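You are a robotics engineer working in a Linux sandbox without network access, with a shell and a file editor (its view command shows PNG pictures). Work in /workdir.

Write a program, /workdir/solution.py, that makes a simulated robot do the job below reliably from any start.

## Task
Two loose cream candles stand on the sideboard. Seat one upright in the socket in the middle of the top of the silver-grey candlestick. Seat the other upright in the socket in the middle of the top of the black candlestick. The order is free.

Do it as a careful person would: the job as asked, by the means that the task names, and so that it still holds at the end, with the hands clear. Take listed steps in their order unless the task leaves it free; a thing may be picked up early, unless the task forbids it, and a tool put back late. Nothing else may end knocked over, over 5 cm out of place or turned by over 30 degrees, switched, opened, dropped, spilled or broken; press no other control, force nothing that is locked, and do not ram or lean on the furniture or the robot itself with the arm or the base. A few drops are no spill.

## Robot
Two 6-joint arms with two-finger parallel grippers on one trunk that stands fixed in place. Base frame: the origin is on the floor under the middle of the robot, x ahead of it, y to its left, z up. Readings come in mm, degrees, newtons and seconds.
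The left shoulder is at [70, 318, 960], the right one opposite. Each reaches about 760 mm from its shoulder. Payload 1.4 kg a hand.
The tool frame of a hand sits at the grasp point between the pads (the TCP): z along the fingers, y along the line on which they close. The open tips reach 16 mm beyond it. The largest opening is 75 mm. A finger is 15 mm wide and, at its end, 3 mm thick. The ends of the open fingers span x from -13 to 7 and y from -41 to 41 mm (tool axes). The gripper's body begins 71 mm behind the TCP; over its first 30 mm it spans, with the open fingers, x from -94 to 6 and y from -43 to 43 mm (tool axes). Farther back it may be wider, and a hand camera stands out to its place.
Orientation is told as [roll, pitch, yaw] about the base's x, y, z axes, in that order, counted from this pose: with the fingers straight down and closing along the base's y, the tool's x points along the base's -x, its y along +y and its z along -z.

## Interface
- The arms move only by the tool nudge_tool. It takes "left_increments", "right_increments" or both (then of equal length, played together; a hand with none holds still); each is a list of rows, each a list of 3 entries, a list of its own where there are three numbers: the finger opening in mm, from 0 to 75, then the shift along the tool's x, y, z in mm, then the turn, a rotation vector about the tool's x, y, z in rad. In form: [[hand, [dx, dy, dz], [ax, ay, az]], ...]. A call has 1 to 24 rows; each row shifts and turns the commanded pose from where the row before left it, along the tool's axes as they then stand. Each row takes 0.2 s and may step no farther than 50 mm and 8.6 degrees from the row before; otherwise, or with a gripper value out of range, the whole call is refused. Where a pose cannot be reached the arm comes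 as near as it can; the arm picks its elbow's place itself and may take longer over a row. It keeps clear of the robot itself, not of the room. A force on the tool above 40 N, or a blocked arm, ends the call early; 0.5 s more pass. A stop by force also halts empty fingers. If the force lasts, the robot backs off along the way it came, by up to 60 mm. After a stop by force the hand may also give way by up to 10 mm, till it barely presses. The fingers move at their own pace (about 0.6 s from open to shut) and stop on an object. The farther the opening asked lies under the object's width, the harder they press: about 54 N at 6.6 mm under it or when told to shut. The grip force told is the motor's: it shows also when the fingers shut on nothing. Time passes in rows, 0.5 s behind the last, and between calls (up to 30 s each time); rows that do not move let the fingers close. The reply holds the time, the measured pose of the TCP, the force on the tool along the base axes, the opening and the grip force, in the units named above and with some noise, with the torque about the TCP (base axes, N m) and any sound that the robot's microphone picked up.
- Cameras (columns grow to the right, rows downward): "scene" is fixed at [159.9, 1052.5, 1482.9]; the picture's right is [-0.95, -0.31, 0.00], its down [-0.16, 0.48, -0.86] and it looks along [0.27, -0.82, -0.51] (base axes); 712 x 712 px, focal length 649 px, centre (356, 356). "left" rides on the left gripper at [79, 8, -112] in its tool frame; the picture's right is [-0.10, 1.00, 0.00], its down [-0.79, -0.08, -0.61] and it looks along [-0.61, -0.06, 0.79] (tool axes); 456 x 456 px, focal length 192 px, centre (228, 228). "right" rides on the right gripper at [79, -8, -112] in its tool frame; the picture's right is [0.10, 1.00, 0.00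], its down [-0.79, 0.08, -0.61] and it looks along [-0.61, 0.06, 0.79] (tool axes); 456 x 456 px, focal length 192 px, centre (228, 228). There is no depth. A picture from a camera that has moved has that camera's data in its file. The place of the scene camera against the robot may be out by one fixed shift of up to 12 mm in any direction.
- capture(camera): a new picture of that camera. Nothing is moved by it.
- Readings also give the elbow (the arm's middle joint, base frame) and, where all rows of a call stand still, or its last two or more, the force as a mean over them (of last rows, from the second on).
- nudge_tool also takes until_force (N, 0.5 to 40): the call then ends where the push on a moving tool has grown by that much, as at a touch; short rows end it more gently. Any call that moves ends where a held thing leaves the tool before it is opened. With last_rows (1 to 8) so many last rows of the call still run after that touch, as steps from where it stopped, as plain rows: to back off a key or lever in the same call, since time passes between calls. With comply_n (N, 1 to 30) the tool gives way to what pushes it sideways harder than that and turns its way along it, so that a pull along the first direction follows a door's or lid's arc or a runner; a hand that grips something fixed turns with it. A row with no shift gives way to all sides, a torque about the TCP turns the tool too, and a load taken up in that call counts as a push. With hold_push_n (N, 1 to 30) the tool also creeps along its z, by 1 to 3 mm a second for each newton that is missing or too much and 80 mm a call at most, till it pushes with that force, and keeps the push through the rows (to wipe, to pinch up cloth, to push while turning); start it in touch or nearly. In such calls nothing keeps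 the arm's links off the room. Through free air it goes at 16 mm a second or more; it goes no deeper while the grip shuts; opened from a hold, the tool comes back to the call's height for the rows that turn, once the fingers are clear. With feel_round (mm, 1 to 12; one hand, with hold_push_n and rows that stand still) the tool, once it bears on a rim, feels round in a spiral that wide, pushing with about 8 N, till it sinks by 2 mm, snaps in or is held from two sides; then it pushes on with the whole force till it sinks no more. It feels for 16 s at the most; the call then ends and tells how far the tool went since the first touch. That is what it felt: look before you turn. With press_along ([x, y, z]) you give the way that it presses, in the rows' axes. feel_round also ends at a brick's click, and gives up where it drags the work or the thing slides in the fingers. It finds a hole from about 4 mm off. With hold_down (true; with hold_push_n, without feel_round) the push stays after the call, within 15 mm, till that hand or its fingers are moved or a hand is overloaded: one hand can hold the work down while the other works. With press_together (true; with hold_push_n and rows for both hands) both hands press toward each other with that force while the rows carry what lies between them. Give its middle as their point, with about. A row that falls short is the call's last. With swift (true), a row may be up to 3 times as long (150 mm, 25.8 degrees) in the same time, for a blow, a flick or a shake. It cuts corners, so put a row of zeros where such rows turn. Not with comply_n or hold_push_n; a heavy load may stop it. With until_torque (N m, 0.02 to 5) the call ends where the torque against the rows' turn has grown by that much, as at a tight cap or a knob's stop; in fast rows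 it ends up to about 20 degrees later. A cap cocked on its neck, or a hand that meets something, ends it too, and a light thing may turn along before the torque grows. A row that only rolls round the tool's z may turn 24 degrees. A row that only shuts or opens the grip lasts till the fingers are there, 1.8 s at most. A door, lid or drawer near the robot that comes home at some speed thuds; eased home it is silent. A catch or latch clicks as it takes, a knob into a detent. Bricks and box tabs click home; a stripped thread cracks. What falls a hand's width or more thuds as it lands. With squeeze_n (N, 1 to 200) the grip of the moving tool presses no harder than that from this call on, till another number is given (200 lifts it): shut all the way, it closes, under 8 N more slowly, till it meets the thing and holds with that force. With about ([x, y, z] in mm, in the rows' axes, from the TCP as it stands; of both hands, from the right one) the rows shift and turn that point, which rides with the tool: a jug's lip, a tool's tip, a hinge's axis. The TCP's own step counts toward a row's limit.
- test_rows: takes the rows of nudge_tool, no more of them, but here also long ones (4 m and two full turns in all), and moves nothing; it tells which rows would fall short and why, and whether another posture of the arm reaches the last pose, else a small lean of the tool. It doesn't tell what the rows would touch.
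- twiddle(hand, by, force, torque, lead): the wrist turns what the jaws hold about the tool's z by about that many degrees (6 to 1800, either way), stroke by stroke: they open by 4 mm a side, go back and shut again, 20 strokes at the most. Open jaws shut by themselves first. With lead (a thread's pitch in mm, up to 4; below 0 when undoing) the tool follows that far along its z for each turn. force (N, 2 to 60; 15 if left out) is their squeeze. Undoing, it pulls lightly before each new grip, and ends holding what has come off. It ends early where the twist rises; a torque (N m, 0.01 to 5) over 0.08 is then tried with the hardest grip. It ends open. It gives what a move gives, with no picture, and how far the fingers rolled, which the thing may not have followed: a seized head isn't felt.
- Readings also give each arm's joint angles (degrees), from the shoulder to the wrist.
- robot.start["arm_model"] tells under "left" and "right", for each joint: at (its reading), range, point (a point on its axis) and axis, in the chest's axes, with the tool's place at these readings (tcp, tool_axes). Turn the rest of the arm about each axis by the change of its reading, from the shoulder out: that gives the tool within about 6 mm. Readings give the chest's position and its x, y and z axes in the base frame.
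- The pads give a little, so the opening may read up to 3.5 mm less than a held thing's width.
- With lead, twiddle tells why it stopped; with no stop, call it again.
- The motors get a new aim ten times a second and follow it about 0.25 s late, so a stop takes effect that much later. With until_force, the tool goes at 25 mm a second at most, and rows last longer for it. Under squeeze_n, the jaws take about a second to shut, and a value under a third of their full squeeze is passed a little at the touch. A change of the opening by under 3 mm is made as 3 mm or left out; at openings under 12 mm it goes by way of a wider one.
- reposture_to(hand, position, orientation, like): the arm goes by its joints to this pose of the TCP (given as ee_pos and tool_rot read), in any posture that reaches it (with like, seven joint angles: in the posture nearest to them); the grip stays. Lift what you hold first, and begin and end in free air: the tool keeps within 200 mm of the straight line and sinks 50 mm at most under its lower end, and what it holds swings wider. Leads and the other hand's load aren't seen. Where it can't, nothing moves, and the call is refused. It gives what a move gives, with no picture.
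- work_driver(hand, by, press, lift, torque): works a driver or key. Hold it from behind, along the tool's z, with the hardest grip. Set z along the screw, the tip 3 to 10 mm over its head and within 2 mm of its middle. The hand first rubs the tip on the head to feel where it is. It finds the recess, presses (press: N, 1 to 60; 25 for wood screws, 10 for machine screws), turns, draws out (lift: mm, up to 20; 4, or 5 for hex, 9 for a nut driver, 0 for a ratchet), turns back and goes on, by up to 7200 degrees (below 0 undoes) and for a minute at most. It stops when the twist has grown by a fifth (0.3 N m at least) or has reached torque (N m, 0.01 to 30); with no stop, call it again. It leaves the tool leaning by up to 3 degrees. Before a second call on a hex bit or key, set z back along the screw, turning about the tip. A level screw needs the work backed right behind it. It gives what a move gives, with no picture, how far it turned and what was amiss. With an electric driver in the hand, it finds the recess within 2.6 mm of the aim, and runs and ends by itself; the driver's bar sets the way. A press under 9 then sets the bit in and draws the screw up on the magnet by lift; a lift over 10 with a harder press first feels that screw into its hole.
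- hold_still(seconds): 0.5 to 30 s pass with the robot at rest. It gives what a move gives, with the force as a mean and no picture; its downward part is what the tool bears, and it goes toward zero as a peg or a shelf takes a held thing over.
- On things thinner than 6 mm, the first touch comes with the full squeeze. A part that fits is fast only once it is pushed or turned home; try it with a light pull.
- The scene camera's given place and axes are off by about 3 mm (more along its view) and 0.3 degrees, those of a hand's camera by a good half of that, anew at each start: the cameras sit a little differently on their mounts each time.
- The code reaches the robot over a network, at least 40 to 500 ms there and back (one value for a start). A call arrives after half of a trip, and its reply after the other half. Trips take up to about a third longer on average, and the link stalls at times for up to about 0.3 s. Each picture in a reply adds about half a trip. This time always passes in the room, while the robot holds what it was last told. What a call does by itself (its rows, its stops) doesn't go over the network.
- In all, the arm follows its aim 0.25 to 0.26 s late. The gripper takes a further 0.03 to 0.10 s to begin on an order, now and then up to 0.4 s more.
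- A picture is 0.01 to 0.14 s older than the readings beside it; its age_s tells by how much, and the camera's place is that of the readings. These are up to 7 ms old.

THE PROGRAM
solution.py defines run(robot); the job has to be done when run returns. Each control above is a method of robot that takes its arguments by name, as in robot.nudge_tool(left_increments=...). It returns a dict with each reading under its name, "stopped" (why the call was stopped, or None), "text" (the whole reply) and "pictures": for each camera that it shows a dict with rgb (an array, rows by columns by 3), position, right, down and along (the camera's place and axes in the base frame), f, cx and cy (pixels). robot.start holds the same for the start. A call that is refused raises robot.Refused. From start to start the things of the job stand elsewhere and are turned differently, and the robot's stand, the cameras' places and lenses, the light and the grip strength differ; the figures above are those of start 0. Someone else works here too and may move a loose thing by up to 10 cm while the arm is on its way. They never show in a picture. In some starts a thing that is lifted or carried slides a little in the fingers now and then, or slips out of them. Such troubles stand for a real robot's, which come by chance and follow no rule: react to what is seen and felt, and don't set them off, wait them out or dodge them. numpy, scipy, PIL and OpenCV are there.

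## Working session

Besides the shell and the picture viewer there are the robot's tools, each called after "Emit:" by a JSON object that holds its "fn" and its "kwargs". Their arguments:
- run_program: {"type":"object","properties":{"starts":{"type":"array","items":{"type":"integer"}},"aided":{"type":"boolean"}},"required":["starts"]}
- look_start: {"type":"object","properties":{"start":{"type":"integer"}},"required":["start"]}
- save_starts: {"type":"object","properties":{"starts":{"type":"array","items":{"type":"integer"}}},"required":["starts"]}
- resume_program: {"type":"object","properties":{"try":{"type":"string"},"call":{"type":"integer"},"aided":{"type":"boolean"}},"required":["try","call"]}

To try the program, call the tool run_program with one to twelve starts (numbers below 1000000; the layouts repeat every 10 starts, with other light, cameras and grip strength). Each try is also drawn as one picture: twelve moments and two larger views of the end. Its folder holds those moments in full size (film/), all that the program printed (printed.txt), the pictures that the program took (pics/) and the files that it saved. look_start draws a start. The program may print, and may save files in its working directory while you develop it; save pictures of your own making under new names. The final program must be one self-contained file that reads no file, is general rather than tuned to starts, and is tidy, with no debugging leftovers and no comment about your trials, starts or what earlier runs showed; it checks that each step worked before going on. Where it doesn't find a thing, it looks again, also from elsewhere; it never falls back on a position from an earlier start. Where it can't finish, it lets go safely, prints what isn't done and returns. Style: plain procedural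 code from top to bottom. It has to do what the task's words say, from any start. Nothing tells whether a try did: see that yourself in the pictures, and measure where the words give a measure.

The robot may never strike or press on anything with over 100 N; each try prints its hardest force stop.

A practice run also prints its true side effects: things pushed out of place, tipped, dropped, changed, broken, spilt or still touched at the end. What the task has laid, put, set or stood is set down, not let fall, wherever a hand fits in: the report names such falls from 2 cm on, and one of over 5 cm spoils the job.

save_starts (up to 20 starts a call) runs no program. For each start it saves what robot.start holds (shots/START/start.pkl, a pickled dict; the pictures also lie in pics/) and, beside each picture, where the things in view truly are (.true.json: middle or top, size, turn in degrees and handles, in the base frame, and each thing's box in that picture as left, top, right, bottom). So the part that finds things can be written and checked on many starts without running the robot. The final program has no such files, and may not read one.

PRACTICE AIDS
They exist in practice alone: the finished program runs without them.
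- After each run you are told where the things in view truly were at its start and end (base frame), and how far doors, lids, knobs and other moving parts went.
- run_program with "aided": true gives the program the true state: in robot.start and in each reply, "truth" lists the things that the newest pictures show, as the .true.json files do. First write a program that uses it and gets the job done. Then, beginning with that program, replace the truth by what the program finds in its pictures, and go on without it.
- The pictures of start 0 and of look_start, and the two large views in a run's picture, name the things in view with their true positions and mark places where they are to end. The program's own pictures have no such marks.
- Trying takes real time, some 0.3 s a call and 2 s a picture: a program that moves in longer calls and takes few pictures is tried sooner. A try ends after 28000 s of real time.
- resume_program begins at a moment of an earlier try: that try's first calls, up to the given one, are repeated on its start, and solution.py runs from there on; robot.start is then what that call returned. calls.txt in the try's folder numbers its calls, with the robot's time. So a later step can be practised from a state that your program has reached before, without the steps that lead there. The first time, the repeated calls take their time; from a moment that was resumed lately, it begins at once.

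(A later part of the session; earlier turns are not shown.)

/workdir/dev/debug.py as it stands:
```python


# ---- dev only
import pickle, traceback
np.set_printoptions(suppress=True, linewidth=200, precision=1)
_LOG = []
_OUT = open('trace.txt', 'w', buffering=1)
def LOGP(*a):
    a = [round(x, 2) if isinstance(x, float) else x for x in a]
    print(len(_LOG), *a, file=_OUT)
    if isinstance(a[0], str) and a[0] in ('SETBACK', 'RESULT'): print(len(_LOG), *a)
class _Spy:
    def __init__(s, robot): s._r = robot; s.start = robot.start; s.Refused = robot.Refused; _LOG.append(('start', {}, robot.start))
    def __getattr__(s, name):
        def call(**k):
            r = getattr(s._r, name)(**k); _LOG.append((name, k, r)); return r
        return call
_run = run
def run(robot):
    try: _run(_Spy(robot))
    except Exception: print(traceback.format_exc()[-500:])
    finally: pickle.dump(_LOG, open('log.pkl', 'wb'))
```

```bash
cd /workdir && python3 dev/t_bias.py 012; sed -n 2,62p runs/012_start47/trace.txt | cut -c1-130
```

```text
start41 ['right', 'black', 15.57] 13 true-est (ahead,left,up,lean) [-0.5 -0.6 -1.1  0.6] sd [0.4 0.3 0.3 0.4] first [-1.  -0.4 -1.1  0.7]
start42 ['left', 'black', -28.98] 13 true-est (ahead,left,up,lean) [ 1.4 -0.6 -1.6  0.1] sd [0.5 0.5 0.6 0.2] first [ 1.2 -1.3 -1.5  0.5]
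start45 ['left', 'silver', -26.41] 13 true-est (ahead,left,up,lean) [-1.5 -0.1 -1.2  0.3] sd [0.3 0.3 0.4 0.3] first [-1.5 -0.7 -1.8 -0.3]
start47 ['left', 'silver', 7.27] 13 true-est (ahead,left,up,lean) [-1.5  0.1 -1.1 -0.7] sd [0.5 0.3 0.3 0.3] first [-0.7  0.  -1.8 -0.2]
start50 ['left', 'black', -29.78] 13 true-est (ahead,left,up,lean) [ 0.  -0.3 -1.2  0.1] sd [0.4 0.5 0.3 0.3] first [-0.3 -0.6 -1.1 -0.3]
21 JOB left silver [610.8 285.2 881.3] [34.4 -0.  24.1] -1.52 7.27 0.81
26 grasp err [ 0.4 -0.3  3.8] [0.2 0.3 0.6]
28 grasp err [2.1 0.1 0.5] [-0.   0.3 -0. ]
30 closed [0.  0.6 0.3] [-0.8  0.1 -0. ] 0.92
32 lifted [35.2  0.1 25.4] [-0.8 -0.  -0.6] [-0.  -0.  -0.1] [ 0.  -0.   0.1] 0.99
34 look True [-8.8 -3.7 18.4] [14.2 -0.2] loose fit [-0.4  0.  -0.3] [ 0.5 -0.1  0.1] 1.0
36     [ 3 16 14] [-1.  -0.7 -3.  -0.5] [-0.6 -0.9 -0.4  0.8  0.1  0.5]
37 look True [ 2.5  0.7 13.4] [13.5  0.2] loose fit [-0.5  0.  -0.3] [ 0.6 -0.   0.1] 1.0
38     [ 2.5 10.  14. ] [-0.3  1.4 -3.5 -0.4] [-0.7 -0.9 -0.4  0.8  0.1  0.5]
39 look True [2.2 1.1 5.9] [13.5  0.1] loose fit [-0.5 -0.  -0.2] [0.7 0.1 0.2] 1.0
40     [ 2.5  6.  14. ] [-0.4 -1.2 -1.8 -0.2] [-0.7 -0.9 -0.4  0.8  0.   0.5]
41     [ 2.5  3.  14. ] [0.5 0.4 0.6 0.1] [-0.8 -0.9 -0.4  0.8  0.   0.5]
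42     [ 2.   0.5 14. ] [-0.4 -0.6 -0.6 -0.2] [-0.8 -0.9 -0.4  0.8  0.   0.5]
43     [ 0.5 -1.5 14. ] [ 0.5  1.5  0.8 -0.2] [-0.8 -0.9 -0.4  0.8  0.   0.5]
44     [-1 -3 13] [ 1.9 -0.3  2.7  0.6] [-0.8 -0.9 -0.4  0.8  0.   0.5]
45     [-1.5 -3.5 10. ] [ 2.2 -0.4  1.3  0.4] [-0.8 -0.9 -0.4  0.8  0.   0.5]
46     [-1.  -4.7  7.5] [1.6 1.  0.6 0.2] [-0.8 -0.9 -0.4  0.8  0.   0.5]
47     [-0.5 -6.5  5. ] [ 1.1 -0.7 -0.4  0.4] [-0.8 -0.9 -0.4  0.8  0.   0.5]
48     [ 0.  -9.   2.5] [ 0.1  1.1 -0.2 -0.2] [-0.8 -0.9 -0.4  0.8  0.   0.5]
49     [  0 -12   0] [ 0.8 -0.2 -1.2 -0.2] [-0.8 -0.9 -0.4  0.8  0.   0.5]
50     [  0.  -15.5   0. ] [1.2 0.3 1.  0.2] [-0.8 -0.9 -0.4  0.8  0.   0.5]
51 stick moved [-1.2  0.1  0.9] 0.87
51 RES C silver True [  1.2   0.3 -14.5]
54     [ 8 16 20] [-1.   0.3 -2.4 -0.4] [-0.8 -1.1 -0.5  0.9 -0.   0.6]
55 look True [ 7.6  0.2 14.4] [19.8 -0. ] loose fit [-0.1 -0.2 -0.2] [0.2 0.3 0.1] 1.0
56     [ 7 10 20] [-0.6 -0.3 -0.5 -0.3] [-0.8 -1.1 -0.7  0.9  0.   0.6]
57 look True [6.8 0.4 8.8] [19.8  0.1] loose fit [-0.1 -0.2 -0.2] [0.1 0.3 0. ] 1.0
58     [ 6  6 20] [-0.1 -0.4  0.3 -0.1] [-0.8 -1.1 -0.8  0.9  0.1  0.6]
59     [ 5  3 20] [-0.4  0.3  0.2 -0. ] [-0.7 -1.1 -0.9  0.9  0.1  0.6]
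60     [ 3.   1.5 20. ] [ 0.3 -0.9  0.2  0.2] [-0.7 -1.1 -0.9  0.9  0.1  0.6]
61     [ 1.   0.5 20. ] [1.1 1.  0.5 0.4] [-0.7 -1.1 -0.9  0.9  0.1  0.6]
62     [-1.  -0.5 18. ] [ 0.6 -0.5  4.1  0.4] [-0.7 -1.1 -0.9  0.9  0.1  0.6]
63     [-2.  -1.5 15. ] [1.4 1.7 4.  0.8] [-0.7 -1.1 -0.9  0.9  0.1  0.6]
64     [-2.  -2.5 12.5] [ 1.3 -0.3  4.6  0.6] [-0.7 -1.1 -0.9  0.9  0.1  0.6]
65     [-1.5 -3.5 10. ] [2.3 0.2 4.5 0.9] [-0.7 -1.1 -0.9  0.9  0.1  0.6]
66     [-1.  -4.7  7.5] [2.3 0.8 2.1 0.6] [-0.7 -1.1 -0.9  0.9  0.1  0.6]
67     [-0.5 -6.5  5. ] [ 1.5 -0.3  1.1  0.4] [-0.7 -1.1 -0.9  0.9  0.1  0.6]
68     [ 0.  -9.   2.5] [ 0.7  1.1  0.5 -0. ] [-0.7 -1.1 -0.9  0.9  0.1  0.6]
69     [  0 -12   0] [ 0.4 -0.5  0.2  0.1] [-0.7 -1.1 -0.9  0.9  0.1  0.6]
70     [  0.  -15.5   0. ] [1.4 0.9 0.8 0.4] [-0.7 -1.1 -0.9  0.9  0.1  0.6]
71 stick moved [-0.6  1.4  0.9] 0.89
71 RES A silver True [  1.4   0.9 -14.7]
74     [ 8 16 15] [ 0.1  0.7 -0.6  0.2] [-0.8 -1.1 -0.7  0.9  0.1  0.5]
75 look True [ 8.  -0.5 15. ] [15.1 -0.3] loose fit [-0.2 -0.2 -0.2] [0.3 0.3 0.1] 1.0
76     [ 7 10 15] [ 0.  -0.8  0.2  0. ] [-0.8 -1.1 -0.7  0.9  0.1  0.5]
77 look True [ 6.7 -0.6 10. ] [15.  -0.2] loose fit [-0.4 -0.2 -0.2] [0.5 0.2 0.1] 1.0
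78     [ 6  6 15] [-0.3  0.1 -1.  -0.1] [-0.8 -1.1 -0.7  0.9  0.   0.5]
79     [ 5  3 15] [ 0.5  0.5 -0.3  0.1] [-0.8 -1.1 -0.6  0.9  0.   0.5]
80     [ 4.   0.5 15. ] [1.1 0.8 1.8 0.1] [-0.8 -1.1 -0.6  0.9  0.   0.5]
81     [ 2.  -0.5 15. ] [-0.2 -0.2 -0.4  0.1] [-0.8 -1.1 -0.6  0.9  0.   0.5]
82     [ 0.  -1.5 15. ] [ 1.5 -0.   0.8  0.6] [-0.8 -1.1 -0.6  0.9  0.   0.5]
83     [-2.  -2.5 14. ] [ 2.3 -0.5  3.   0.8] [-0.8 -1.1 -0.6  0.9  0.   0.5]
84     [-2 -3 12] [2.4 1.3 3.1 0.7] [-0.8 -1.1 -0.6  0.9  0.   0.5]
85     [-1.5 -3.5 10. ] [ 1.9 -0.1  2.9  0.6] [-0.8 -1.1 -0.6  0.9  0.   0.5]
86     [-1.  -4.7  7.5] [ 1.4 -0.2  1.6  0.3] [-0.8 -1.1 -0.6  0.9  0.   0.5]
87     [-0.5 -6.5  5. ] [0.7 0.5 1.1 0.4] [-0.8 -1.1 -0.6  0.9  0.   0.5]
88     [ 0.  -9.   2.5] [ 0.2 -0.4  0.1  0.1] [-0.8 -1.1 -0.6  0.9  0.   0.5]
89     [  0 -12   0] [-0.4  0.6 -1.   0.1] [-0.8 -1.1 -0.6  0.9  0.   0.5]
90     [  0.  -15.5   0. ] [ 1.9 -0.8  0.   0.5] [-0.8 -1.1 -0.6  0.9  0.   0.5]
91 stick moved [-0.  -1.4 -0.3] 0.88
91 RES B silver True [  1.9  -0.8 -15.5]
```

```bash
cd /workdir && ls && ls src dev && wc -l src/*.py dev/*.py && cat dev/mk2.sh && cat src/p1_base.py src/p2*.py
```

```text
dev
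pics
runs
shots
solution.py
src
start0
dev:
base.py
calib.py
calib2.py
common.py
debug.py
e1.py
e2.py
e3.py
e4.py
e5.py
e6.py
e7.py
hand.py
hand2.py
kin.py
mk.sh
mk2.sh
prof.py
replay.py
st.py
state.py
t_bias.py
t_plan.py
t_pp.py
t_survey.py
t_truth.py
vis.py

src:
p1_base.py
p2_vision.py
p3_world.py
p4_plan.py
p5_move.py
p6_job.py
  121 src/p1_base.py
  201 src/p2_vision.py
  199 src/p3_world.py
  169 src/p4_plan.py
  130 src/p5_move.py
  160 src/p6_job.py
   19 dev/base.py
   49 dev/calib.py
   25 dev/calib2.py
   38 dev/common.py
   22 dev/debug.py
   24 dev/e1.py
   17 dev/e2.py
   15 dev/e3.py
    9 dev/e4.py
    8 dev/e5.py
   23 dev/e6.py
   38 dev/e7.py
   17 dev/hand.py
   22 dev/hand2.py
   21 dev/kin.py
   29 dev/prof.py
   49 dev/replay.py
    8 dev/st.py
    4 dev/state.py
   20 dev/t_bias.py
   15 dev/t_plan.py
   15 dev/t_pp.py
   22 dev/t_survey.py
   20 dev/t_truth.py
   85 dev/vis.py
 1594 total
cd /workdir; cat src/p*.py dev/debug.py "$@" > solution.py; python3 -c "import ast;ast.parse(open('solution.py').read())"
"""Seat two loose candles upright in the silver-grey and the black candlestick.

The hand cameras find the things by fitting their outlines, and the same fits
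tell how far each joint truly is from its reading.  A candle is taken from the
side, brought over a socket, hooked into it with a slight lean, straightened
and lowered.  Lengths are in mm, angles in degrees unless they are vectors.
"""
import itertools
from types import SimpleNamespace

import cv2
import numpy as np
from scipy.spatial.transform import Rotation

UP = np.array([0.0, 0.0, 1.0])
HANDS = ("left", "right")
SIDE = {"left": 1, "right": -1}
JOINTS = [0, 1, 3, 4, 5, 6]
FINGERS_DOWN = np.diag([-1.0, 1.0, -1.0])

TOP_Z = 880.0
CANDLE_RADIUS = 10.0
CANDLE_LENGTH = 75.0
SOCKET_DEPTH = 16.0
HEIGHT = {"candle": CANDLE_LENGTH, "silver": 136.0, "black": 186.0}


def candlestick_profile(height):
    """Radius and height of the corners of a candlestick, from the foot to the bore."""
    floor = height - SOCKET_DEPTH
    return np.array([(34.8, 0), (24.8, 12.6), (7.05, 20.1), (12.55, floor / 2), (6.25, floor - 20.4),
                     (17.8, floor), (13.4, floor + 0.001), (13.4, height), (10.4, height + 0.001)])


PROFILE = {"candle": np.array([(CANDLE_RADIUS, 0), (CANDLE_RADIUS, CANDLE_LENGTH)]),
           "silver": candlestick_profile(HEIGHT["silver"]),
           "black": candlestick_profile(HEIGHT["black"])}
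BRIGHTER_THAN_TOP = {"candle": 1, "silver": 0, "black": -1}


# ---------------------------------------------------------------- geometry

def unit(v):
    return v / (np.linalg.norm(v, axis=-1, keepdims=True) + 1e-12)


def turn(vector):
    """Rotation matrices of rotation vectors."""
    return Rotation.from_rotvec(vector).as_matrix()


def turn_vector(matrix):
    return Rotation.from_matrix(matrix).as_rotvec()


def angle_between(a, b):
    return np.degrees(np.arccos(np.clip(a @ b, -1, 1)))


def cross_matrix(v):
    return np.array([[0, -v[2], v[1]], [v[2], 0, -v[0]], [-v[1], v[0], 0]])


def orientation(roll_pitch_yaw):
    return Rotation.from_euler("xyz", roll_pitch_yaw, degrees=True).as_matrix() @ FINGERS_DOWN


def hand_axes(pitch, yaw):
    """Tool axes with the fingers raised by pitch from straight down, towards the heading yaw."""
    return orientation([0, -pitch, yaw])


def heading(yaw):
    return np.array([np.cos(np.radians(yaw)), np.sin(np.radians(yaw)), 0.0])


# ---------------------------------------------------------------- arm model

def read_arm_model(start, hand):
    model = start["arm_model"][hand]
    chest = np.array(start["chest position"], float)
    point = np.array(model["point"], float)[JOINTS] + chest
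    u, _, v = np.linalg.svd(np.array(model["tool_axes"], float).T)
    return SimpleNamespace(at=np.radians(model["at"])[JOINTS], limits=np.radians(model["range"])[JOINTS],
                           point=point, axis=unit(np.array(model["axis"], float)[JOINTS]),
                           tcp=np.array(model["tcp"], float) + chest, axes=u @ v,
                           span=np.linalg.norm(np.diff(point[1:4], axis=0), axis=1).sum())


def forward(arm, joints):
    """TCP, tool axes, joint points and joint axes for one or many sets of joint angles."""
    change = np.atleast_2d(joints) - arm.at
    rot, shift = np.tile(np.eye(3), (len(change), 1, 1)), np.zeros((len(change), 3))
    points, axes = [], []
    for j in range(6):
        points.append(rot @ arm.point[j] + shift)
        axes.append(rot @ arm.axis[j])
        rot = rot @ turn(change[:, j, None] * arm.axis[j])
        shift = points[j] - rot @ arm.point[j]
    result = rot @ arm.tcp + shift, rot @ arm.axes, np.stack(points, 1), np.stack(axes, 1)
    return result if np.ndim(joints) == 2 else tuple(part[0] for part in result)


def inverse(arm, positions, rotations):
    """Elbow-up joint angles for many poses, and by how much each pose is missed."""
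    joints = np.tile(np.radians([0.0, 10, 90, 45, 90, 0]), (len(positions), 1))
    offset = positions - arm.point[0]
    joints[:, 0] = np.arctan2(offset[:, 1], offset[:, 0]) * arm.axis[0, 2]
    low, high = arm.limits[:, 0] + 0.03, arm.limits[:, 1] - 0.03
    low[2] = np.radians(18)
    for _ in range(25):
        tcp, rot, points, axes = forward(arm, joints)
        error = np.c_[positions - tcp, 200 * turn_vector(rotations @ rot.transpose(0, 2, 1))]
        if np.abs(error).max() < 0.005:
            break
        slope = np.concatenate([np.cross(axes, tcp[:, None] - points), 200 * axes], 2)
        step = np.linalg.solve(slope @ slope.transpose(0, 2, 1) + 9 * np.eye(6), slope @ error[..., None])[..., 0]
        joints = np.clip(joints + step / np.maximum(1, np.abs(step).max(1, keepdims=True) / 0.4), low, high)
    return joints, np.linalg.norm(error, axis=1)


# ---------------------------------------------------------------- outlines in pictures

def outline(profile, distance, height, step, creases):
    """Visible edge points and tangents of a turned shape whose eye is at [distance, 0, height]."""
    eye = np.array([distance, 0, height])
    rise = np.diff(profile, axis=0)
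    normals = unit(np.vstack([[0, -1], np.c_[rise[:, 1], -rise[:, 0]], [0, 1]]))
    parts = []

    def add(corner, azimuth, along, outward):
        c, s = np.cos(azimuth), np.sin(azimuth)
        spin = lambda rh: np.c_[rh[..., 0] * c, rh[..., 0] * s, rh[..., 1] + 0 * c]
        parts.append((spin(corner), np.c_[-s, c, 0 * c] if along is None else spin(along), spin(outward)))

    def facing(normal, corner, azimuth):
        return normal[0] * (distance * np.cos(azimuth) - corner[0]) + normal[1] * (height - corner[1]) > 0

    for i, corner in enumerate(profile):
        count = max(8, int(2 * np.pi * corner[0] / step))
        azimuth = (np.arange(count) + 0.5) / count * 2 * np.pi
        below, above = facing(normals[i], corner, azimuth), facing(normals[i + 1], corner, azimuth)
        sharp = normals[i] @ normals[i + 1] < 0.3 or i == 8
        convex = normals[i, 0] * normals[i + 1, 1] - normals[i, 1] * normals[i + 1, 0] >= 0
        seen = ((below ^ above) | (below & above & creases & sharp)) & convex
        add(corner, azimuth[seen], None, normals[i] + normals[i + 1])
        if i + 1 < len(profile) and rise[i, 1] > 1:
            normal = normals[i + 1]
            cosine = (corner[0] - normal[1] / normal[0] * (height - corner[1])) / distance
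            count = max(2, int(np.linalg.norm(rise[i]) / step))
            line = corner + (np.arange(count)[:, None] + 0.5) / count * rise[i]
            for sign in (1, -1) if abs(cosine) < 1 else ():
                add(line, np.full(count, sign * np.arccos(cosine)), rise[i], normal)
    points, tangents, outward = (np.vstack(part) for part in zip(*parts))
    ray = unit(eye - points)
    probe = points[:, None] + ray[:, None] * np.arange(1.5, 60, 1.5)[:, None]
    solid = np.interp(probe[..., 2], profile[:, 1], profile[:, 0], left=0, right=0)
    seen = (np.hypot(probe[..., 0], probe[..., 1]) > solid - 0.3).all(1)
    tangents = unit(tangents) * np.sign((np.cross(tangents, ray) * outward).sum(1, keepdims=True))
    return points[seen], tangents[seen]


def thing_axes(foot, axis):
    """Axes of turned things given in the camera's frame: x towards the camera, z along the thing."""
    towards = unit((foot * axis).sum(-1, keepdims=True) * axis - foot)
    axis = axis + 0 * towards
    return np.stack([towards, np.cross(axis, towards), axis], -2)


def pixels(view, points):
    return view.f * points[..., :2] / np.maximum(points[..., 2:], 5) + view.centre


def placed_outline(view, kind, foot, axis, spacing, creases=False):
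    """Outline points in the camera's frame, their pixels and their outward normals in the picture."""
    axes = thing_axes(foot, axis)
    eye = axes @ -foot
    scale = np.linalg.norm(foot + axis * HEIGHT[kind] / 2) / view.f
    points, tangents = outline(PROFILE[kind], eye[0], eye[2], spacing * scale, creases and scale < 1.3)
    points = foot + points @ axes
    return points, pixels(view, points), unit(np.cross(points, tangents @ axes)[:, :2])


def lookup(image, spots, outside):
    """Values of an image at the nearest pixels."""
    column, row = np.rint(spots[..., 0]).astype(int), np.rint(spots[..., 1]).astype(int)
    inside = (column >= 2) & (row >= 2) & (column < image.shape[1] - 2) & (row < image.shape[0] - 2)
    values = image[row * inside, column * inside]
    values[~inside] = outside
    return values


def paint_hull(mask, view, points, grow):
    points = points[points[:, 2] > 5]
    if len(points) > 2:
        hull = cv2.convexHull(np.rint(np.clip(pixels(view, points), -2000, 2000)).astype(np.int32))
        cv2.fillConvexPoly(mask, hull, 1)
        cv2.polylines(mask, [hull], True, 1, 2 * grow + 1)


def paint_thing(mask, view, kind, foot, axis, grow=2):
    circle = np.array([heading(a) for a in range(0, 360, 20)])
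    axes = thing_axes(foot, axis)
    rings = [foot + (circle * radius + UP * height) @ axes for radius, height in PROFILE[kind]]
    for lower, upper in zip(rings, rings[1:]):
        paint_hull(mask, view, np.vstack([lower, upper]), grow)


def make_view(picture, hand, joints, tool, opening):
    """A hand camera's picture with its slopes and with the mask of the hand that is in it."""
    u, _, v = np.linalg.svd(np.array([picture["right"], picture["down"], picture["along"]], float).T)
    rgb = np.asarray(picture["rgb"], np.float32)
    grey = rgb.mean(2)
    soft = np.log(cv2.GaussianBlur(grey, (0, 0), 0.9) + 12)
    view = SimpleNamespace(hand=hand, joints=joints, place=np.array(picture["position"], float), axes=u @ v,
                           f=picture["f"], centre=np.array([picture["cx"], picture["cy"]]) - 0.5,
                           rgb=cv2.GaussianBlur(rgb, (0, 0), 0.5), grey=grey,
                           slope=np.dstack(np.gradient(soft)[::-1]), mask=np.zeros(grey.shape, np.uint8))
    view.grain = max(0.5, 1.5 * np.median(np.abs(grey - cv2.blur(grey, (3, 3)))))
    half = opening / 2
    finger = np.array([(7, half + 1, 16), (-7, half + 1, 16), (7, half + 3, 16), (7, half + 1, -66),
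                       (7, half + 27, -62), (-88, half + 27, -70), (-88, half + 5, -70)])
    body = np.array(list(itertools.product((-94, 8), (-45, 45), (-66, -105))), float)
    for part in finger, finger * [1, -1, 1], body:
        paint_hull(view.mask, view, (tool[0] + part @ tool[1].T - view.place) @ view.axes, 2)
    return view


def outline_scores(view, mask, kind, feet, axis, polarity):
    """How well the picture's edges follow the outline at each of many feet, 1 at best."""
    middle = np.median(feet, axis=0)
    eye = thing_axes(middle, axis) @ -middle
    points, tangents = outline(PROFILE[kind], max(eye[0], 60), eye[2], HEIGHT[kind] / 22, False)
    axes = thing_axes(feet, axis).astype(np.float32)
    points = feet[:, None].astype(np.float32) + points.astype(np.float32) @ axes
    normals = unit(np.cross(points, tangents.astype(np.float32) @ axes)[..., :2])
    field = np.dstack([view.slope * (mask == 0)[..., None], mask == 0]).astype(np.float32)
    found = lookup(field, pixels(view, points), 0)
    across = found[..., 0] * normals[..., 0] + found[..., 1] * normals[..., 1]
    along = np.abs(found[..., 0] * normals[..., 1] - found[..., 1] * normals[..., 0])
    across = -polarity * across if polarity else np.abs(across)
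    score = (across - along) / (np.hypot(across, along) + (0.04 if polarity else 0.015))
    return score.sum(1) / np.maximum(found[..., 2].sum(1), 0.7 * score.shape[1])


def nearest_edges(view, spots, normals, reach, polarity):
    """Distance along each normal to the edge next to it, and that edge's contrast."""
    steps = np.arange(-reach - 1, reach + 1.01, 0.25)
    sideways = normals[:, ::-1] * [1, -1]
    lines = 0
    for shift in (-1, 0, 1):
        grid = ((spots + shift * sideways)[:, None] + normals[:, None] * steps[:, None]).astype(np.float32)
        lines = lines + cv2.remap(view.rgb, grid[..., 0], grid[..., 1], cv2.INTER_CUBIC) / 3
    change = lines[:, 4:] - lines[:, :-4]
    contrast = np.maximum(0, -polarity * change.mean(2)) if polarity else np.sqrt((change ** 2).mean(2))
    before, here, after, steps = contrast[:, :-2], contrast[:, 1:-1], contrast[:, 2:], steps[3:-3]
    merit = np.sqrt(here) * ((here >= before) & (here > after)) * np.exp(-0.5 * (steps / reach) ** 2)
    best = np.arange(len(spots)), merit.argmax(1)
    bend = np.minimum(before[best] - 2 * here[best] + after[best], -1e-6)
    return steps[best[1]] + np.clip(0.125 * (before[best] - after[best]) / bend, -0.25, 0.25), here[best] * (merit[best] > 0)


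def fit_outline(view, mask, kind, foot, axis, prior, reaches, polarity=0):
    """Fit a thing's foot and axis, in the camera's frame, to the edges near its outline.

    prior is the information on a shift and a turn from the given pose.  The result has the
    share of the outline in sight, the share of that which lies on edges, and the rows and
    residuals that say what this picture alone tells about the pose.
    """
    total = np.zeros(7)
    weights = np.zeros((7, 7))
    weights[:6, :6], weights[6, 6] = prior, 1 / 0.15 ** 2
    for reach in reaches:
        points, spots, normals = placed_outline(view, kind, foot, axis, 2.0, reach < 2.5)
        free = (lookup(mask, spots, 1) == 0) & (points[:, 2] > 20)
        if free.sum() < 12:
            return None
        points, spots, normals = points[free], spots[free], normals[free]
        offset, contrast = nearest_edges(view, spots, normals, reach, polarity if reach > 2.5 else 0)
        pull = np.c_[normals, -(normals * points[:, :2]).sum(1) / points[:, 2]] * view.f / points[:, 2:]
        slope = np.c_[pull, np.cross(points - foot, pull), np.ones(len(pull))]
        trust = np.clip(contrast / (1.5 + view.grain) - 0.5, 0, 3) / 3 / 0.35 ** 2
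        step, total[6] = np.zeros(7), 0
        for spread in np.array([1.0, 0.6, 0.4, 0.3]) * max(reach, 1.6):
            weight = trust / (1 + ((offset - slope @ step) / spread) ** 2) ** 2
            normal_matrix = slope.T @ (slope * weight[:, None])
            step = np.linalg.solve(normal_matrix + weights, slope.T @ (weight * offset) - weights @ total)
        total += step
        foot, axis = foot + step[:3], turn(step[3:6]) @ axis
    left = offset - slope[:, :6] @ step[:6]
    root = np.sqrt(weight)
    table = np.vstack([np.c_[slope[:, 6], slope[:, :6], left] * root[:, None], np.eye(8)[0] / 0.15])
    rows = np.linalg.qr(table, mode="r")[1:7, 1:]
    return SimpleNamespace(kind=kind, foot=foot, axis=axis, rows=rows[:, :6], residual=rows[:, 6], sight=free.mean(),
                           support=np.mean((np.abs(left - step[6]) < 0.8) & (trust > 0.5)))


def pose_prior(shift, tilt):
    return np.diag([shift ** -2] * 3 + [np.radians(tilt) ** -2] * 3)


def colour_at(view, mask, foot, axis, heights, sideways=0.0):
    """Median colour at some heights of a thing, on its axis or beside it; None where it is hidden."""
    side = thing_axes(foot, axis)[1] * sideways
    spots = pixels(view, np.array([foot + axis * h + side * s for h in heights for s in (1, -1)]))
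    spots = spots[lookup(mask, spots, 1) == 0]
    return np.median(lookup(view.rgb, spots, 0), axis=0) + 2 if len(spots) else None


def has_colour(view, mask, fit):
    """Whether a fitted outline holds the colour of its kind, judged against the top beside it."""
    heights = {"candle": (8, 16, 24, 32, 40), "silver": (2, 5, 8), "black": (40, 60, 80, 100, 120)}[fit.kind]
    inner = colour_at(view, mask, fit.foot, fit.axis, heights, 14 if fit.kind == "silver" else 2)
    outer = colour_at(view, mask, fit.foot, fit.axis, (-12, -6, 0), 48 if fit.kind == "silver" else 24 + 24 * (fit.kind == "black"))
    if inner is None or outer is None:
        return False
    ratio = inner / outer
    if fit.kind == "black":
        return ratio.mean() < 0.75
    return ratio.mean() > (1.4 if fit.kind == "candle" else 1.1) and ratio[2] > 0.6 * ratio[0]
```

```bash
cd /workdir && cat src/p3*.py src/p4*.py
```

```text
# ---------------------------------------------------------------- what is known of arms and things
#
# One Kalman filter holds, for each hand, six joint offsets and the turn and shift of its camera
# on the mount; then the height of the sideboard's top; then x and y of each standing thing.

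FIRST = {"left": 0, "right": 12}
TOP = 24


def new_world(start):
    spread = np.r_[np.radians([0.8, 1.0, 0.8, 1.5, 2, 3]), np.radians([0.15] * 3), 1.5, 1.5, 3]
    return SimpleNamespace(arm={hand: read_arm_model(start, hand) for hand in HANDS}, things=[], last_joints={},
                           state=np.r_[np.zeros(24), TOP_Z], cov=np.diag(np.r_[spread, spread, 3.0] ** 2),
                           plant=np.zeros((0, 4)))


def joint_offsets(world, hand):
    return world.state[FIRST[hand]:FIRST[hand] + 6]


def true_camera(world, view, state=None):
    """True place and axes of a view's camera, and how they shift and turn with the filter's state."""
    state = world.state if state is None else state
    first = FIRST[view.hand]
    offsets, mount_turn, mount_shift = np.split(state[first:first + 12], [6, 9])
    tcp, rot, points, axes = forward(world.arm[view.hand], np.array([view.joints, view.joints + offsets]))
    correction = rot[1] @ rot[0].T
    camera = correction @ view.axes @ turn(mount_turn)
    place = tcp[1] + correction @ (view.place - tcp[0]) + camera @ mount_shift
    slope = np.zeros((6, len(state)))
    slope[:, first:first + 6] = np.c_[np.cross(axes[1], place - points[1]), axes[1]].T
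    slope[3:, first + 6:first + 9] = slope[:3, first + 9:first + 12] = camera
    return place, camera, slope


def foot_of(world, thing, state=None):
    state = world.state if state is None else state
    return state[[thing.index, thing.index + 1, TOP]]


def expected_pose(world, view, thing, state=None):
    """Foot and axis of a standing thing in the camera's frame, and their slope by the state."""
    place, camera, slope = true_camera(world, view, state)
    offset = foot_of(world, thing, state) - place
    shift = cross_matrix(offset) @ slope[3:] - slope[:3]
    shift[[0, 1, 2], [thing.index, thing.index + 1, TOP]] += 1
    return offset @ camera, UP @ camera, np.vstack([camera.T @ shift, -camera.T @ slope[3:]])


def let_joints_wander(world, view):
    """Play and sag change a little with every move of a joint."""
    travel = np.degrees(np.abs(view.joints - world.last_joints.get(view.hand, view.joints)))
    index = FIRST[view.hand] + np.arange(6)
    world.cov[index, index] += np.radians(0.04) ** 2 * (1 + travel / 2)
    world.last_joints[view.hand] = view.joints


def add_thing(world, kind, spot):
    thing = SimpleNamespace(kind=kind, index=len(world.state), seen=0, missed=0, filled=False)
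    world.state = np.r_[world.state, spot[:2]]
    world.cov = np.pad(world.cov, (0, 2))
    world.cov[-2:, -2:] = 60.0 ** 2 * np.eye(2)
    return thing


def absorb(world, view, thing, fit, limit=30.0, slack=0.0):
    """Let a fit correct the filter, unless it contradicts what is known; the thing may have shifted by slack."""
    cov = world.cov.copy()
    cov[[thing.index, thing.index + 1], [thing.index, thing.index + 1]] += slack ** 2
    sight = unit(fit.foot)
    blur = np.zeros((6, 6))
    blur[:3, :3] = (fit.foot @ fit.foot) * (0.001 ** 2 * np.eye(3) + 0.003 ** 2 * np.outer(sight, sight))
    blur[3:, 3:] = np.radians(0.15) ** 2 * np.eye(3)
    noise = (np.eye(6) + fit.rows @ blur @ fit.rows.T) * (1 + slack)
    state = world.state
    for _ in range(3):
        foot, axis, slope = expected_pose(world, view, thing, state)
        slope = fit.rows @ slope
        surprise = fit.residual - fit.rows @ np.r_[foot - fit.foot, np.cross(fit.axis, axis)] + slope @ (state - world.state)
        inverse_spread = np.linalg.inv(slope @ cov @ slope.T + noise)
        gain = cov @ slope.T @ inverse_spread
        state = world.state + gain @ surprise
    fit.surprise = surprise @ inverse_spread @ surprise
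    if fit.surprise > limit:
        return False
    cov -= gain @ slope @ cov
    world.state, world.cov = state, (cov + cov.T) / 2
    thing.seen += 1
    return True


def hidden_parts(world, view, thing=None):
    """The view's mask, with the known things that stand before this one."""
    mask = view.mask.copy()
    if thing is not None:
        distance = np.linalg.norm(expected_pose(world, view, thing)[0])
        for other in world.things:
            foot, axis, _ = expected_pose(world, view, other)
            if other is not thing and np.linalg.norm(foot) < distance:
                paint_thing(mask, view, other.kind, foot, axis)
    return mask


def fit_expected(world, view, thing, mask):
    """Look for a known thing around the place where it should appear; None if it is out of sight."""
    foot, axis, slope = expected_pose(world, view, thing)
    points, spots, _ = placed_outline(view, thing.kind, foot, axis, 3.0)
    if np.mean((lookup(mask, spots, 1) == 0) & (points[:, 2] > 20)) < 0.3:
        return None
    cov = slope @ world.cov @ slope.T + np.linalg.inv(pose_prior(1.5, 0.4))
    pixel = np.linalg.norm(foot + axis * HEIGHT[thing.kind] / 2) / view.f
    sideways = thing_axes(foot, axis)[1]
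    upward = unit(np.cross(foot + axis * HEIGHT[thing.kind] / 2, sideways))
    wide = min(24, 3 + 3 * np.sqrt(max(d @ cov[:3, :3] @ d for d in (sideways, upward))) / pixel)
    shifts = np.array(list(itertools.product(np.arange(-wide, wide + 0.1, 1.0), repeat=2)))
    feet = foot + pixel * shifts @ np.array([sideways, upward])
    scores = outline_scores(view, mask, thing.kind, feet, axis, BRIGHTER_THAN_TOP[thing.kind])
    shifted = feet[np.argmax(scores - 0.1 * (shifts ** 2).sum(1) / wide ** 2)]
    fits = [fit_outline(view, mask, thing.kind, start, axis, np.linalg.inv(cov), (reach, 2, 1.5, 1.5))
            for start, reach in ((foot, 2), (shifted, 3))]
    return max(filter(None, fits), key=lambda fit: fit.support + 0.03 * (fit is fits[0]), default=None)


def recognise(world, view, thing, mask=None):
    """True if a known thing is seen in its place, False if it isn't there, None if one can't tell."""
    mask = hidden_parts(world, view, thing) if mask is None else mask
    fit = fit_expected(world, view, thing, mask)
    if fit is None:
        return None
    if fit.support > (0.5 if thing.kind == "silver" else 0.6):
        if absorb(world, view, thing, fit) or (fit.sight > 0.5 and absorb(world, view, thing, fit, slack=5.0)):
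            thing.missed = 0
            return True
    thing.missed += fit.sight > 0.5
    return False if fit.sight > 0.5 else None


def spots_on_top(world, view, place, camera):
    """Places on the top, within the arms' reach and in sight, about a pixel or two apart."""
    yaw, distance = np.meshgrid(np.arange(-np.pi / 2, np.pi / 2, 1.6 / view.f), np.exp(np.arange(4.6, 6.7, 0.014)))
    spots = np.c_[place[0] + (distance * np.cos(yaw)).ravel(), place[1] + (distance * np.sin(yaw)).ravel(),
                  np.full(yaw.size, world.state[TOP])]
    reach = np.hypot(spots[:, 0] - world.arm["left"].point[0, 0], np.abs(spots[:, 1]) - world.arm["left"].point[0, 1])
    spots = spots[(reach < 780) & (spots[:, 0] > 260) & (np.abs(spots[:, 1]) < 650)]
    middle = (spots + 35 * UP - place) @ camera
    return spots[(lookup(view.mask, pixels(view, middle), 1) == 0) & (middle[:, 2] > 40)]


def discover(world, view, kind):
    """Find standing things of a kind that aren't known yet, and take them into the filter."""
    place, camera, slope = true_camera(world, view)
    doubt = np.degrees(np.sqrt(np.trace(slope[3:5] @ world.cov @ slope[3:5].T)))
    mask = view.mask.copy()
    for other in world.things:
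        paint_thing(mask, view, other.kind, *expected_pose(world, view, other)[:2])
    polarity = BRIGHTER_THAN_TOP[kind]
    leans = itertools.product((-4, 0, 4), repeat=2) if doubt > 2 else [(0, 0)]
    guesses = []
    for lean in leans:
        leaning = turn(np.radians([*lean, 0])) @ camera
        spots = spots_on_top(world, view, place, leaning)
        if len(spots) == 0:
            continue
        feet = (spots - place) @ leaning
        scores = outline_scores(view, mask, kind, feet, UP @ leaning, polarity)
        for _ in range(3):
            best = scores.argmax()
            guesses.append((scores[best], feet[best], UP @ leaning))
            scores[np.linalg.norm(spots - spots[best], axis=1) < 25] = -1
    for score, foot, axis in sorted(guesses, key=lambda guess: -guess[0]):
        if score < 0.25:
            break
        fit = fit_outline(view, mask, kind, foot, axis, pose_prior(20, doubt + 0.5), (4, 3, 2, 1.5, 1.5), polarity)
        if fit is None or fit.sight < 0.6 or fit.support < 0.65 or not has_colour(view, mask, fit):
            continue
        place, camera, _ = true_camera(world, view)
        thing = add_thing(world, kind, place + camera @ fit.foot)
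        if absorb(world, view, thing, fit, 20.0):
            world.things.append(thing)
            paint_thing(mask, view, kind, fit.foot, fit.axis)


def things_of(world, kind):
    return [thing for thing in world.things if thing.kind == kind]


def study(world, view, wanted):
    """Recognise the known things in a view and search it for the kinds that are wanted."""
    let_joints_wander(world, view)
    found = {}
    for thing in sorted(world.things, key=lambda thing: ("black", "candle", "silver").index(thing.kind)):
        found[thing.index] = recognise(world, view, thing)
    world.things = [thing for thing in world.things if thing.missed < min(thing.seen, 2)]
    for kind, count in wanted.items():
        if sum(thing.seen > 1 and not thing.missed for thing in things_of(world, kind)) < count:
            discover(world, view, kind)
    return found


# ---------------------------------------------------------------- room for the hand

APPROACH_OPENING = 48.0
HOOK_LEAN = 15.0


def hand_balls(hand, opening):
    """Balls (x, y, z, radius in the tool's frame) that fill the fingers, the wrist and the camera."""
    finger = np.array([(0, 2, 10, 7), (-6, 5, -8, 11), (-4, 10, -30, 11), (-28, 10, -30, 12), (-4, 15, -55, 13),
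                       (-40, 15, -55, 13), (-76, 15, -58, 13)]) + [0, opening / 2, 0, 0]
    body = [(x, y, -82, 20) for x in (-10, -45, -80) for y in (-28, 0, 28)]
    wrist = [(-44, 0, z, 36) for z in range(-115, -250, -32)] + [(-110, 0, -170, 42)]
    camera = [(x, 6 * SIDE[hand], -124, 9) for x in (0, 20, 40, 60)] + [(86, 9 * SIDE[hand], -121.5, 14)]
    return np.vstack([finger, finger * [1, -1, 1, 1], body, wrist, camera])


def obstacles(world, hand, without=()):
    """Upright columns (x, y, radius, top) for all that the hand must keep clear of."""
    idle = world.arm["right" if hand == "left" else "left"].point[0]
    columns = [(idle[0] + 170, idle[1], 90, 2000), *world.plant]
    for thing in world.things:
        x, y, z = foot_of(world, thing)
        if any(thing is other for other in without):
            continue
        if thing.kind == "candle":
            columns.append((x, y, CANDLE_RADIUS, z + CANDLE_LENGTH + 6))
        else:
            columns += [(x, y, 35, z + 12), (x, y, 17, z + HEIGHT[thing.kind])]
            if thing.filled:
                columns.append((x, y, CANDLE_RADIUS, z + HEIGHT[thing.kind] - SOCKET_DEPTH + CANDLE_LENGTH + 6))
    return np.array(columns)


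def judge_poses(world, hand, positions, rotations, balls, columns):
    """For each pose: the room beside the arm, the room over the top, and the reach to spare."""
    arm = world.arm[hand]
    joints, miss = inverse(arm, positions, rotations)
    points = forward(arm, joints)[2]
    share = np.linspace(0, 0.85, 6)[:, None]
    centres = np.concatenate([positions[:, None] + balls[:, :3] @ rotations.transpose(0, 2, 1),
                              points[:, 2:3] * (1 - share) + points[:, 3:4] * share], 1)
    radii = np.r_[balls[:, 3], [38] * 6]
    room = np.full(len(positions), 100.0)
    for x, y, radius, top in columns:
        beside = np.hypot(centres[..., 0] - x, centres[..., 1] - y) - radius
        above = centres[..., 2] - top
        gap = np.hypot(np.maximum(beside, 0), np.maximum(above, 0)) + np.minimum(np.maximum(beside, above), 0)
        room = np.minimum(room, (gap - radii).min(1))
    over = (centres[..., 2] - radii)[:, :len(hand_balls(hand, 0))].min(1) - world.state[TOP]
    spare = arm.span - np.linalg.norm(points[:, 3] - points[:, 1], axis=1)
    bounds = np.degrees(np.minimum(joints - arm.limits[:, 0], arm.limits[:, 1] - joints)).min(1)
    return room, over, np.where(miss < 0.5, np.minimum(spare, 3 * bounds - 12), -miss - 10)


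def pose_costs(room, over, spare):
    """Penalty for tight places and for a stretched arm; huge where a pose can't be used."""
    cost = (np.maximum(0, 32 - room) / 6) ** 2 + (np.maximum(0, 20 - over) / 5) ** 2 + (np.maximum(0, 35 - spare) / 10) ** 2
    return cost + 1e4 * ((room < 3) | (over < 5) | (spare < 1.5))


def bearing(world, hand, point):
    offset = point - world.arm[hand].point[0]
    return np.degrees(np.arctan2(offset[1], offset[0]))


def pulled_in(world, hand, pose, back, height):
    position = pose[0] - heading(bearing(world, hand, pose[0])) * back
    return np.r_[position[:2], height], pose[1]


def arc(world, hand, start, end, step=25.0):
    """Poses from one to another, swinging about the arm's base; the first is left out."""
    base = world.arm[hand].point[0] * [1, 1, 0]
    swing = [np.radians(bearing(world, hand, pose[0])) for pose in (start, end)]
    (p0, r0), (p1, r1) = [(turn(-a * UP) @ (p - base), turn(-a * UP) @ r) for a, (p, r) in zip(swing, (start, end))]
    twist = turn_vector(r1 @ r0.T)
    count = 1 + int(max(np.linalg.norm(end[0] - start[0]) / step,
                        np.degrees(np.linalg.norm(twist) + abs(swing[1] - swing[0])) / 5))
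    share = np.arange(1, count + 1)[:, None] / count
    around = turn((swing[0] + share * (swing[1] - swing[0])) * UP)
    return base + (around @ (p0 + share * (p1 - p0))[..., None])[..., 0], around @ turn(share * twist) @ r0


def find_path(world, hand, start, end, balls, columns):
    """The roomiest of the paths that rise, swing over and sink; None if none is free."""
    paths = [[start, end]]
    lowest = max(start[0][2], end[0][2])
    for rise, out, into in itertools.product((0, 25, 55, 90, 140, 200), (0, 50, 140), (0, 50, 140)):
        if lowest + rise < world.state[TOP] + 350:
            corners = [pulled_in(world, hand, start, out, lowest + rise), pulled_in(world, hand, end, into, lowest + rise)]
            paths.append([start, *corners, end])
            if into == 50 and rise:
                paths.append([start, pulled_in(world, hand, start, out, start[0][2] + 30 * (out == 0)), *corners, end])
    legs = [[arc(world, hand, a, b, 16.0) for a, b in zip(path, path[1:])] for path in paths]
    poses = [[np.concatenate(part) for part in zip(*leg)] for leg in legs]
    positions, rotations = (np.concatenate(part) for part in zip(*poses))
    room, over, spare = judge_poses(world, hand, positions, rotations, balls, columns)
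    room_at_start = judge_poses(world, hand, start[0][None], start[1][None], balls, columns)[0][0]
    near_start = np.linalg.norm(positions - start[0], axis=1) < 20
    room = np.where(near_start & (room > room_at_start - 1), np.maximum(room, 4), room)
    costs = pose_costs(room, over, np.where(spare > 0, spare + 15, spare)) + 0.15
    totals = [part.sum() for part in np.split(costs, np.cumsum([len(p) for p, _ in poses])[:-1])]
    return paths[int(np.argmin(totals))] if min(totals) < 1e4 else None


def grip_for(pitch):
    """Foot and axis, in the tool's frame, of a standing candle taken with this pitch."""
    camera_drop = 86 * np.sin(np.radians(pitch)) - 121.5 * np.cos(np.radians(pitch)) + 14
    axis = UP @ hand_axes(pitch, 0)
    return -axis * np.clip(camera_drop + 14, 42, 63), axis


def holding_pose(grip, foot, yaw, lean=0.0):
    """The tool's pose that puts a gripped candle's foot at a point, its top leaning back towards the arm."""
    axis = UP * np.cos(np.radians(lean)) - heading(yaw) * np.sin(np.radians(lean))
    across = unit(np.array([0, 1.0, 0]) - grip[1] * grip[1][1])
    wanted = heading(yaw + 90)
    rot = np.c_[np.cross(wanted, axis), wanted, axis] @ np.array([np.cross(across, grip[1]), across, grip[1]])
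    return foot - rot @ grip[0], rot


def rim_of(world, stick):
    return foot_of(world, stick) + UP * HEIGHT[stick.kind]


def taking_poses(grip, foot, yaw):
    """From where a standing candle is looked at, and where it is gripped."""
    position, rot = holding_pose(grip, foot, yaw)
    return [(position + UP * 45 - heading(yaw) * 35, rot), (position, rot)]


def seating_poses(grip, rim, yaw):
    """The candle near the socket, over it and in it, then the open hand drawn back."""
    seated = holding_pose(grip, rim - UP * SOCKET_DEPTH, yaw)
    return [holding_pose(grip, rim + UP * 26 - heading(yaw) * 8, yaw, HOOK_LEAN),
            holding_pose(grip, rim + UP * 10 + heading(yaw) * 9, yaw, HOOK_LEAN),
            seated, (seated[0] + UP * 20 - heading(yaw) * 45, seated[1])]


def best_yaw(world, hand, grip, thing, poses_at, without):
    """Cost and heading of the best way to reach a thing with this grip."""
    swerves = np.arange(-60, 61, 10)
    yaws = bearing(world, hand, foot_of(world, thing)) + swerves
    point = foot_of(world, thing) if thing.kind == "candle" else rim_of(world, thing)
    positions, rotations = (np.array(part) for part in zip(*[pose for yaw in yaws for pose in poses_at(grip, point, yaw)]))
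    costs = pose_costs(*judge_poses(world, hand, positions, rotations, hand_balls(hand, APPROACH_OPENING),
                                    obstacles(world, hand, (thing, *without))))
    costs = costs.reshape(len(yaws), -1).max(1) + (swerves / 22) ** 2
    return costs.min(), yaws[costs.argmin()]


def plan_next(world, candles, sticks):
    """The best next job, as hand, candle, candlestick, grip and headings, that leaves a good last one."""
    jobs = []
    for hand, pitch in itertools.product(HANDS, (50, 55, 60, 64, 68, 71)):
        grip = grip_for(pitch)
        takes = [(best_yaw(world, hand, grip, candle, taking_poses, ()),
                  best_yaw(world, hand, grip, candle, taking_poses, candles)) for candle in candles]
        for stick in sticks:
            seat_cost, seat_yaw = best_yaw(world, hand, grip, stick, seating_poses, candles)
            for candle, ((cost, yaw), (later_cost, _)) in zip(candles, takes):
                extra = seat_cost + ((pitch - 50) / 12) ** 2 + np.linalg.norm(foot_of(world, candle) - foot_of(world, stick)) / 200
                jobs.append(SimpleNamespace(hand=hand, candle=candle, stick=stick, grip=grip, take_yaw=yaw, seat_yaw=seat_yaw,
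                                            cost=cost + extra, later_cost=later_cost + extra))
    usable = [job for job in jobs if job.cost < 1e4]
    return min(usable, default=None, key=lambda job: job.cost + min(
        [other.later_cost for other in jobs if other.candle is not job.candle and other.stick is not job.stick], default=0))
```

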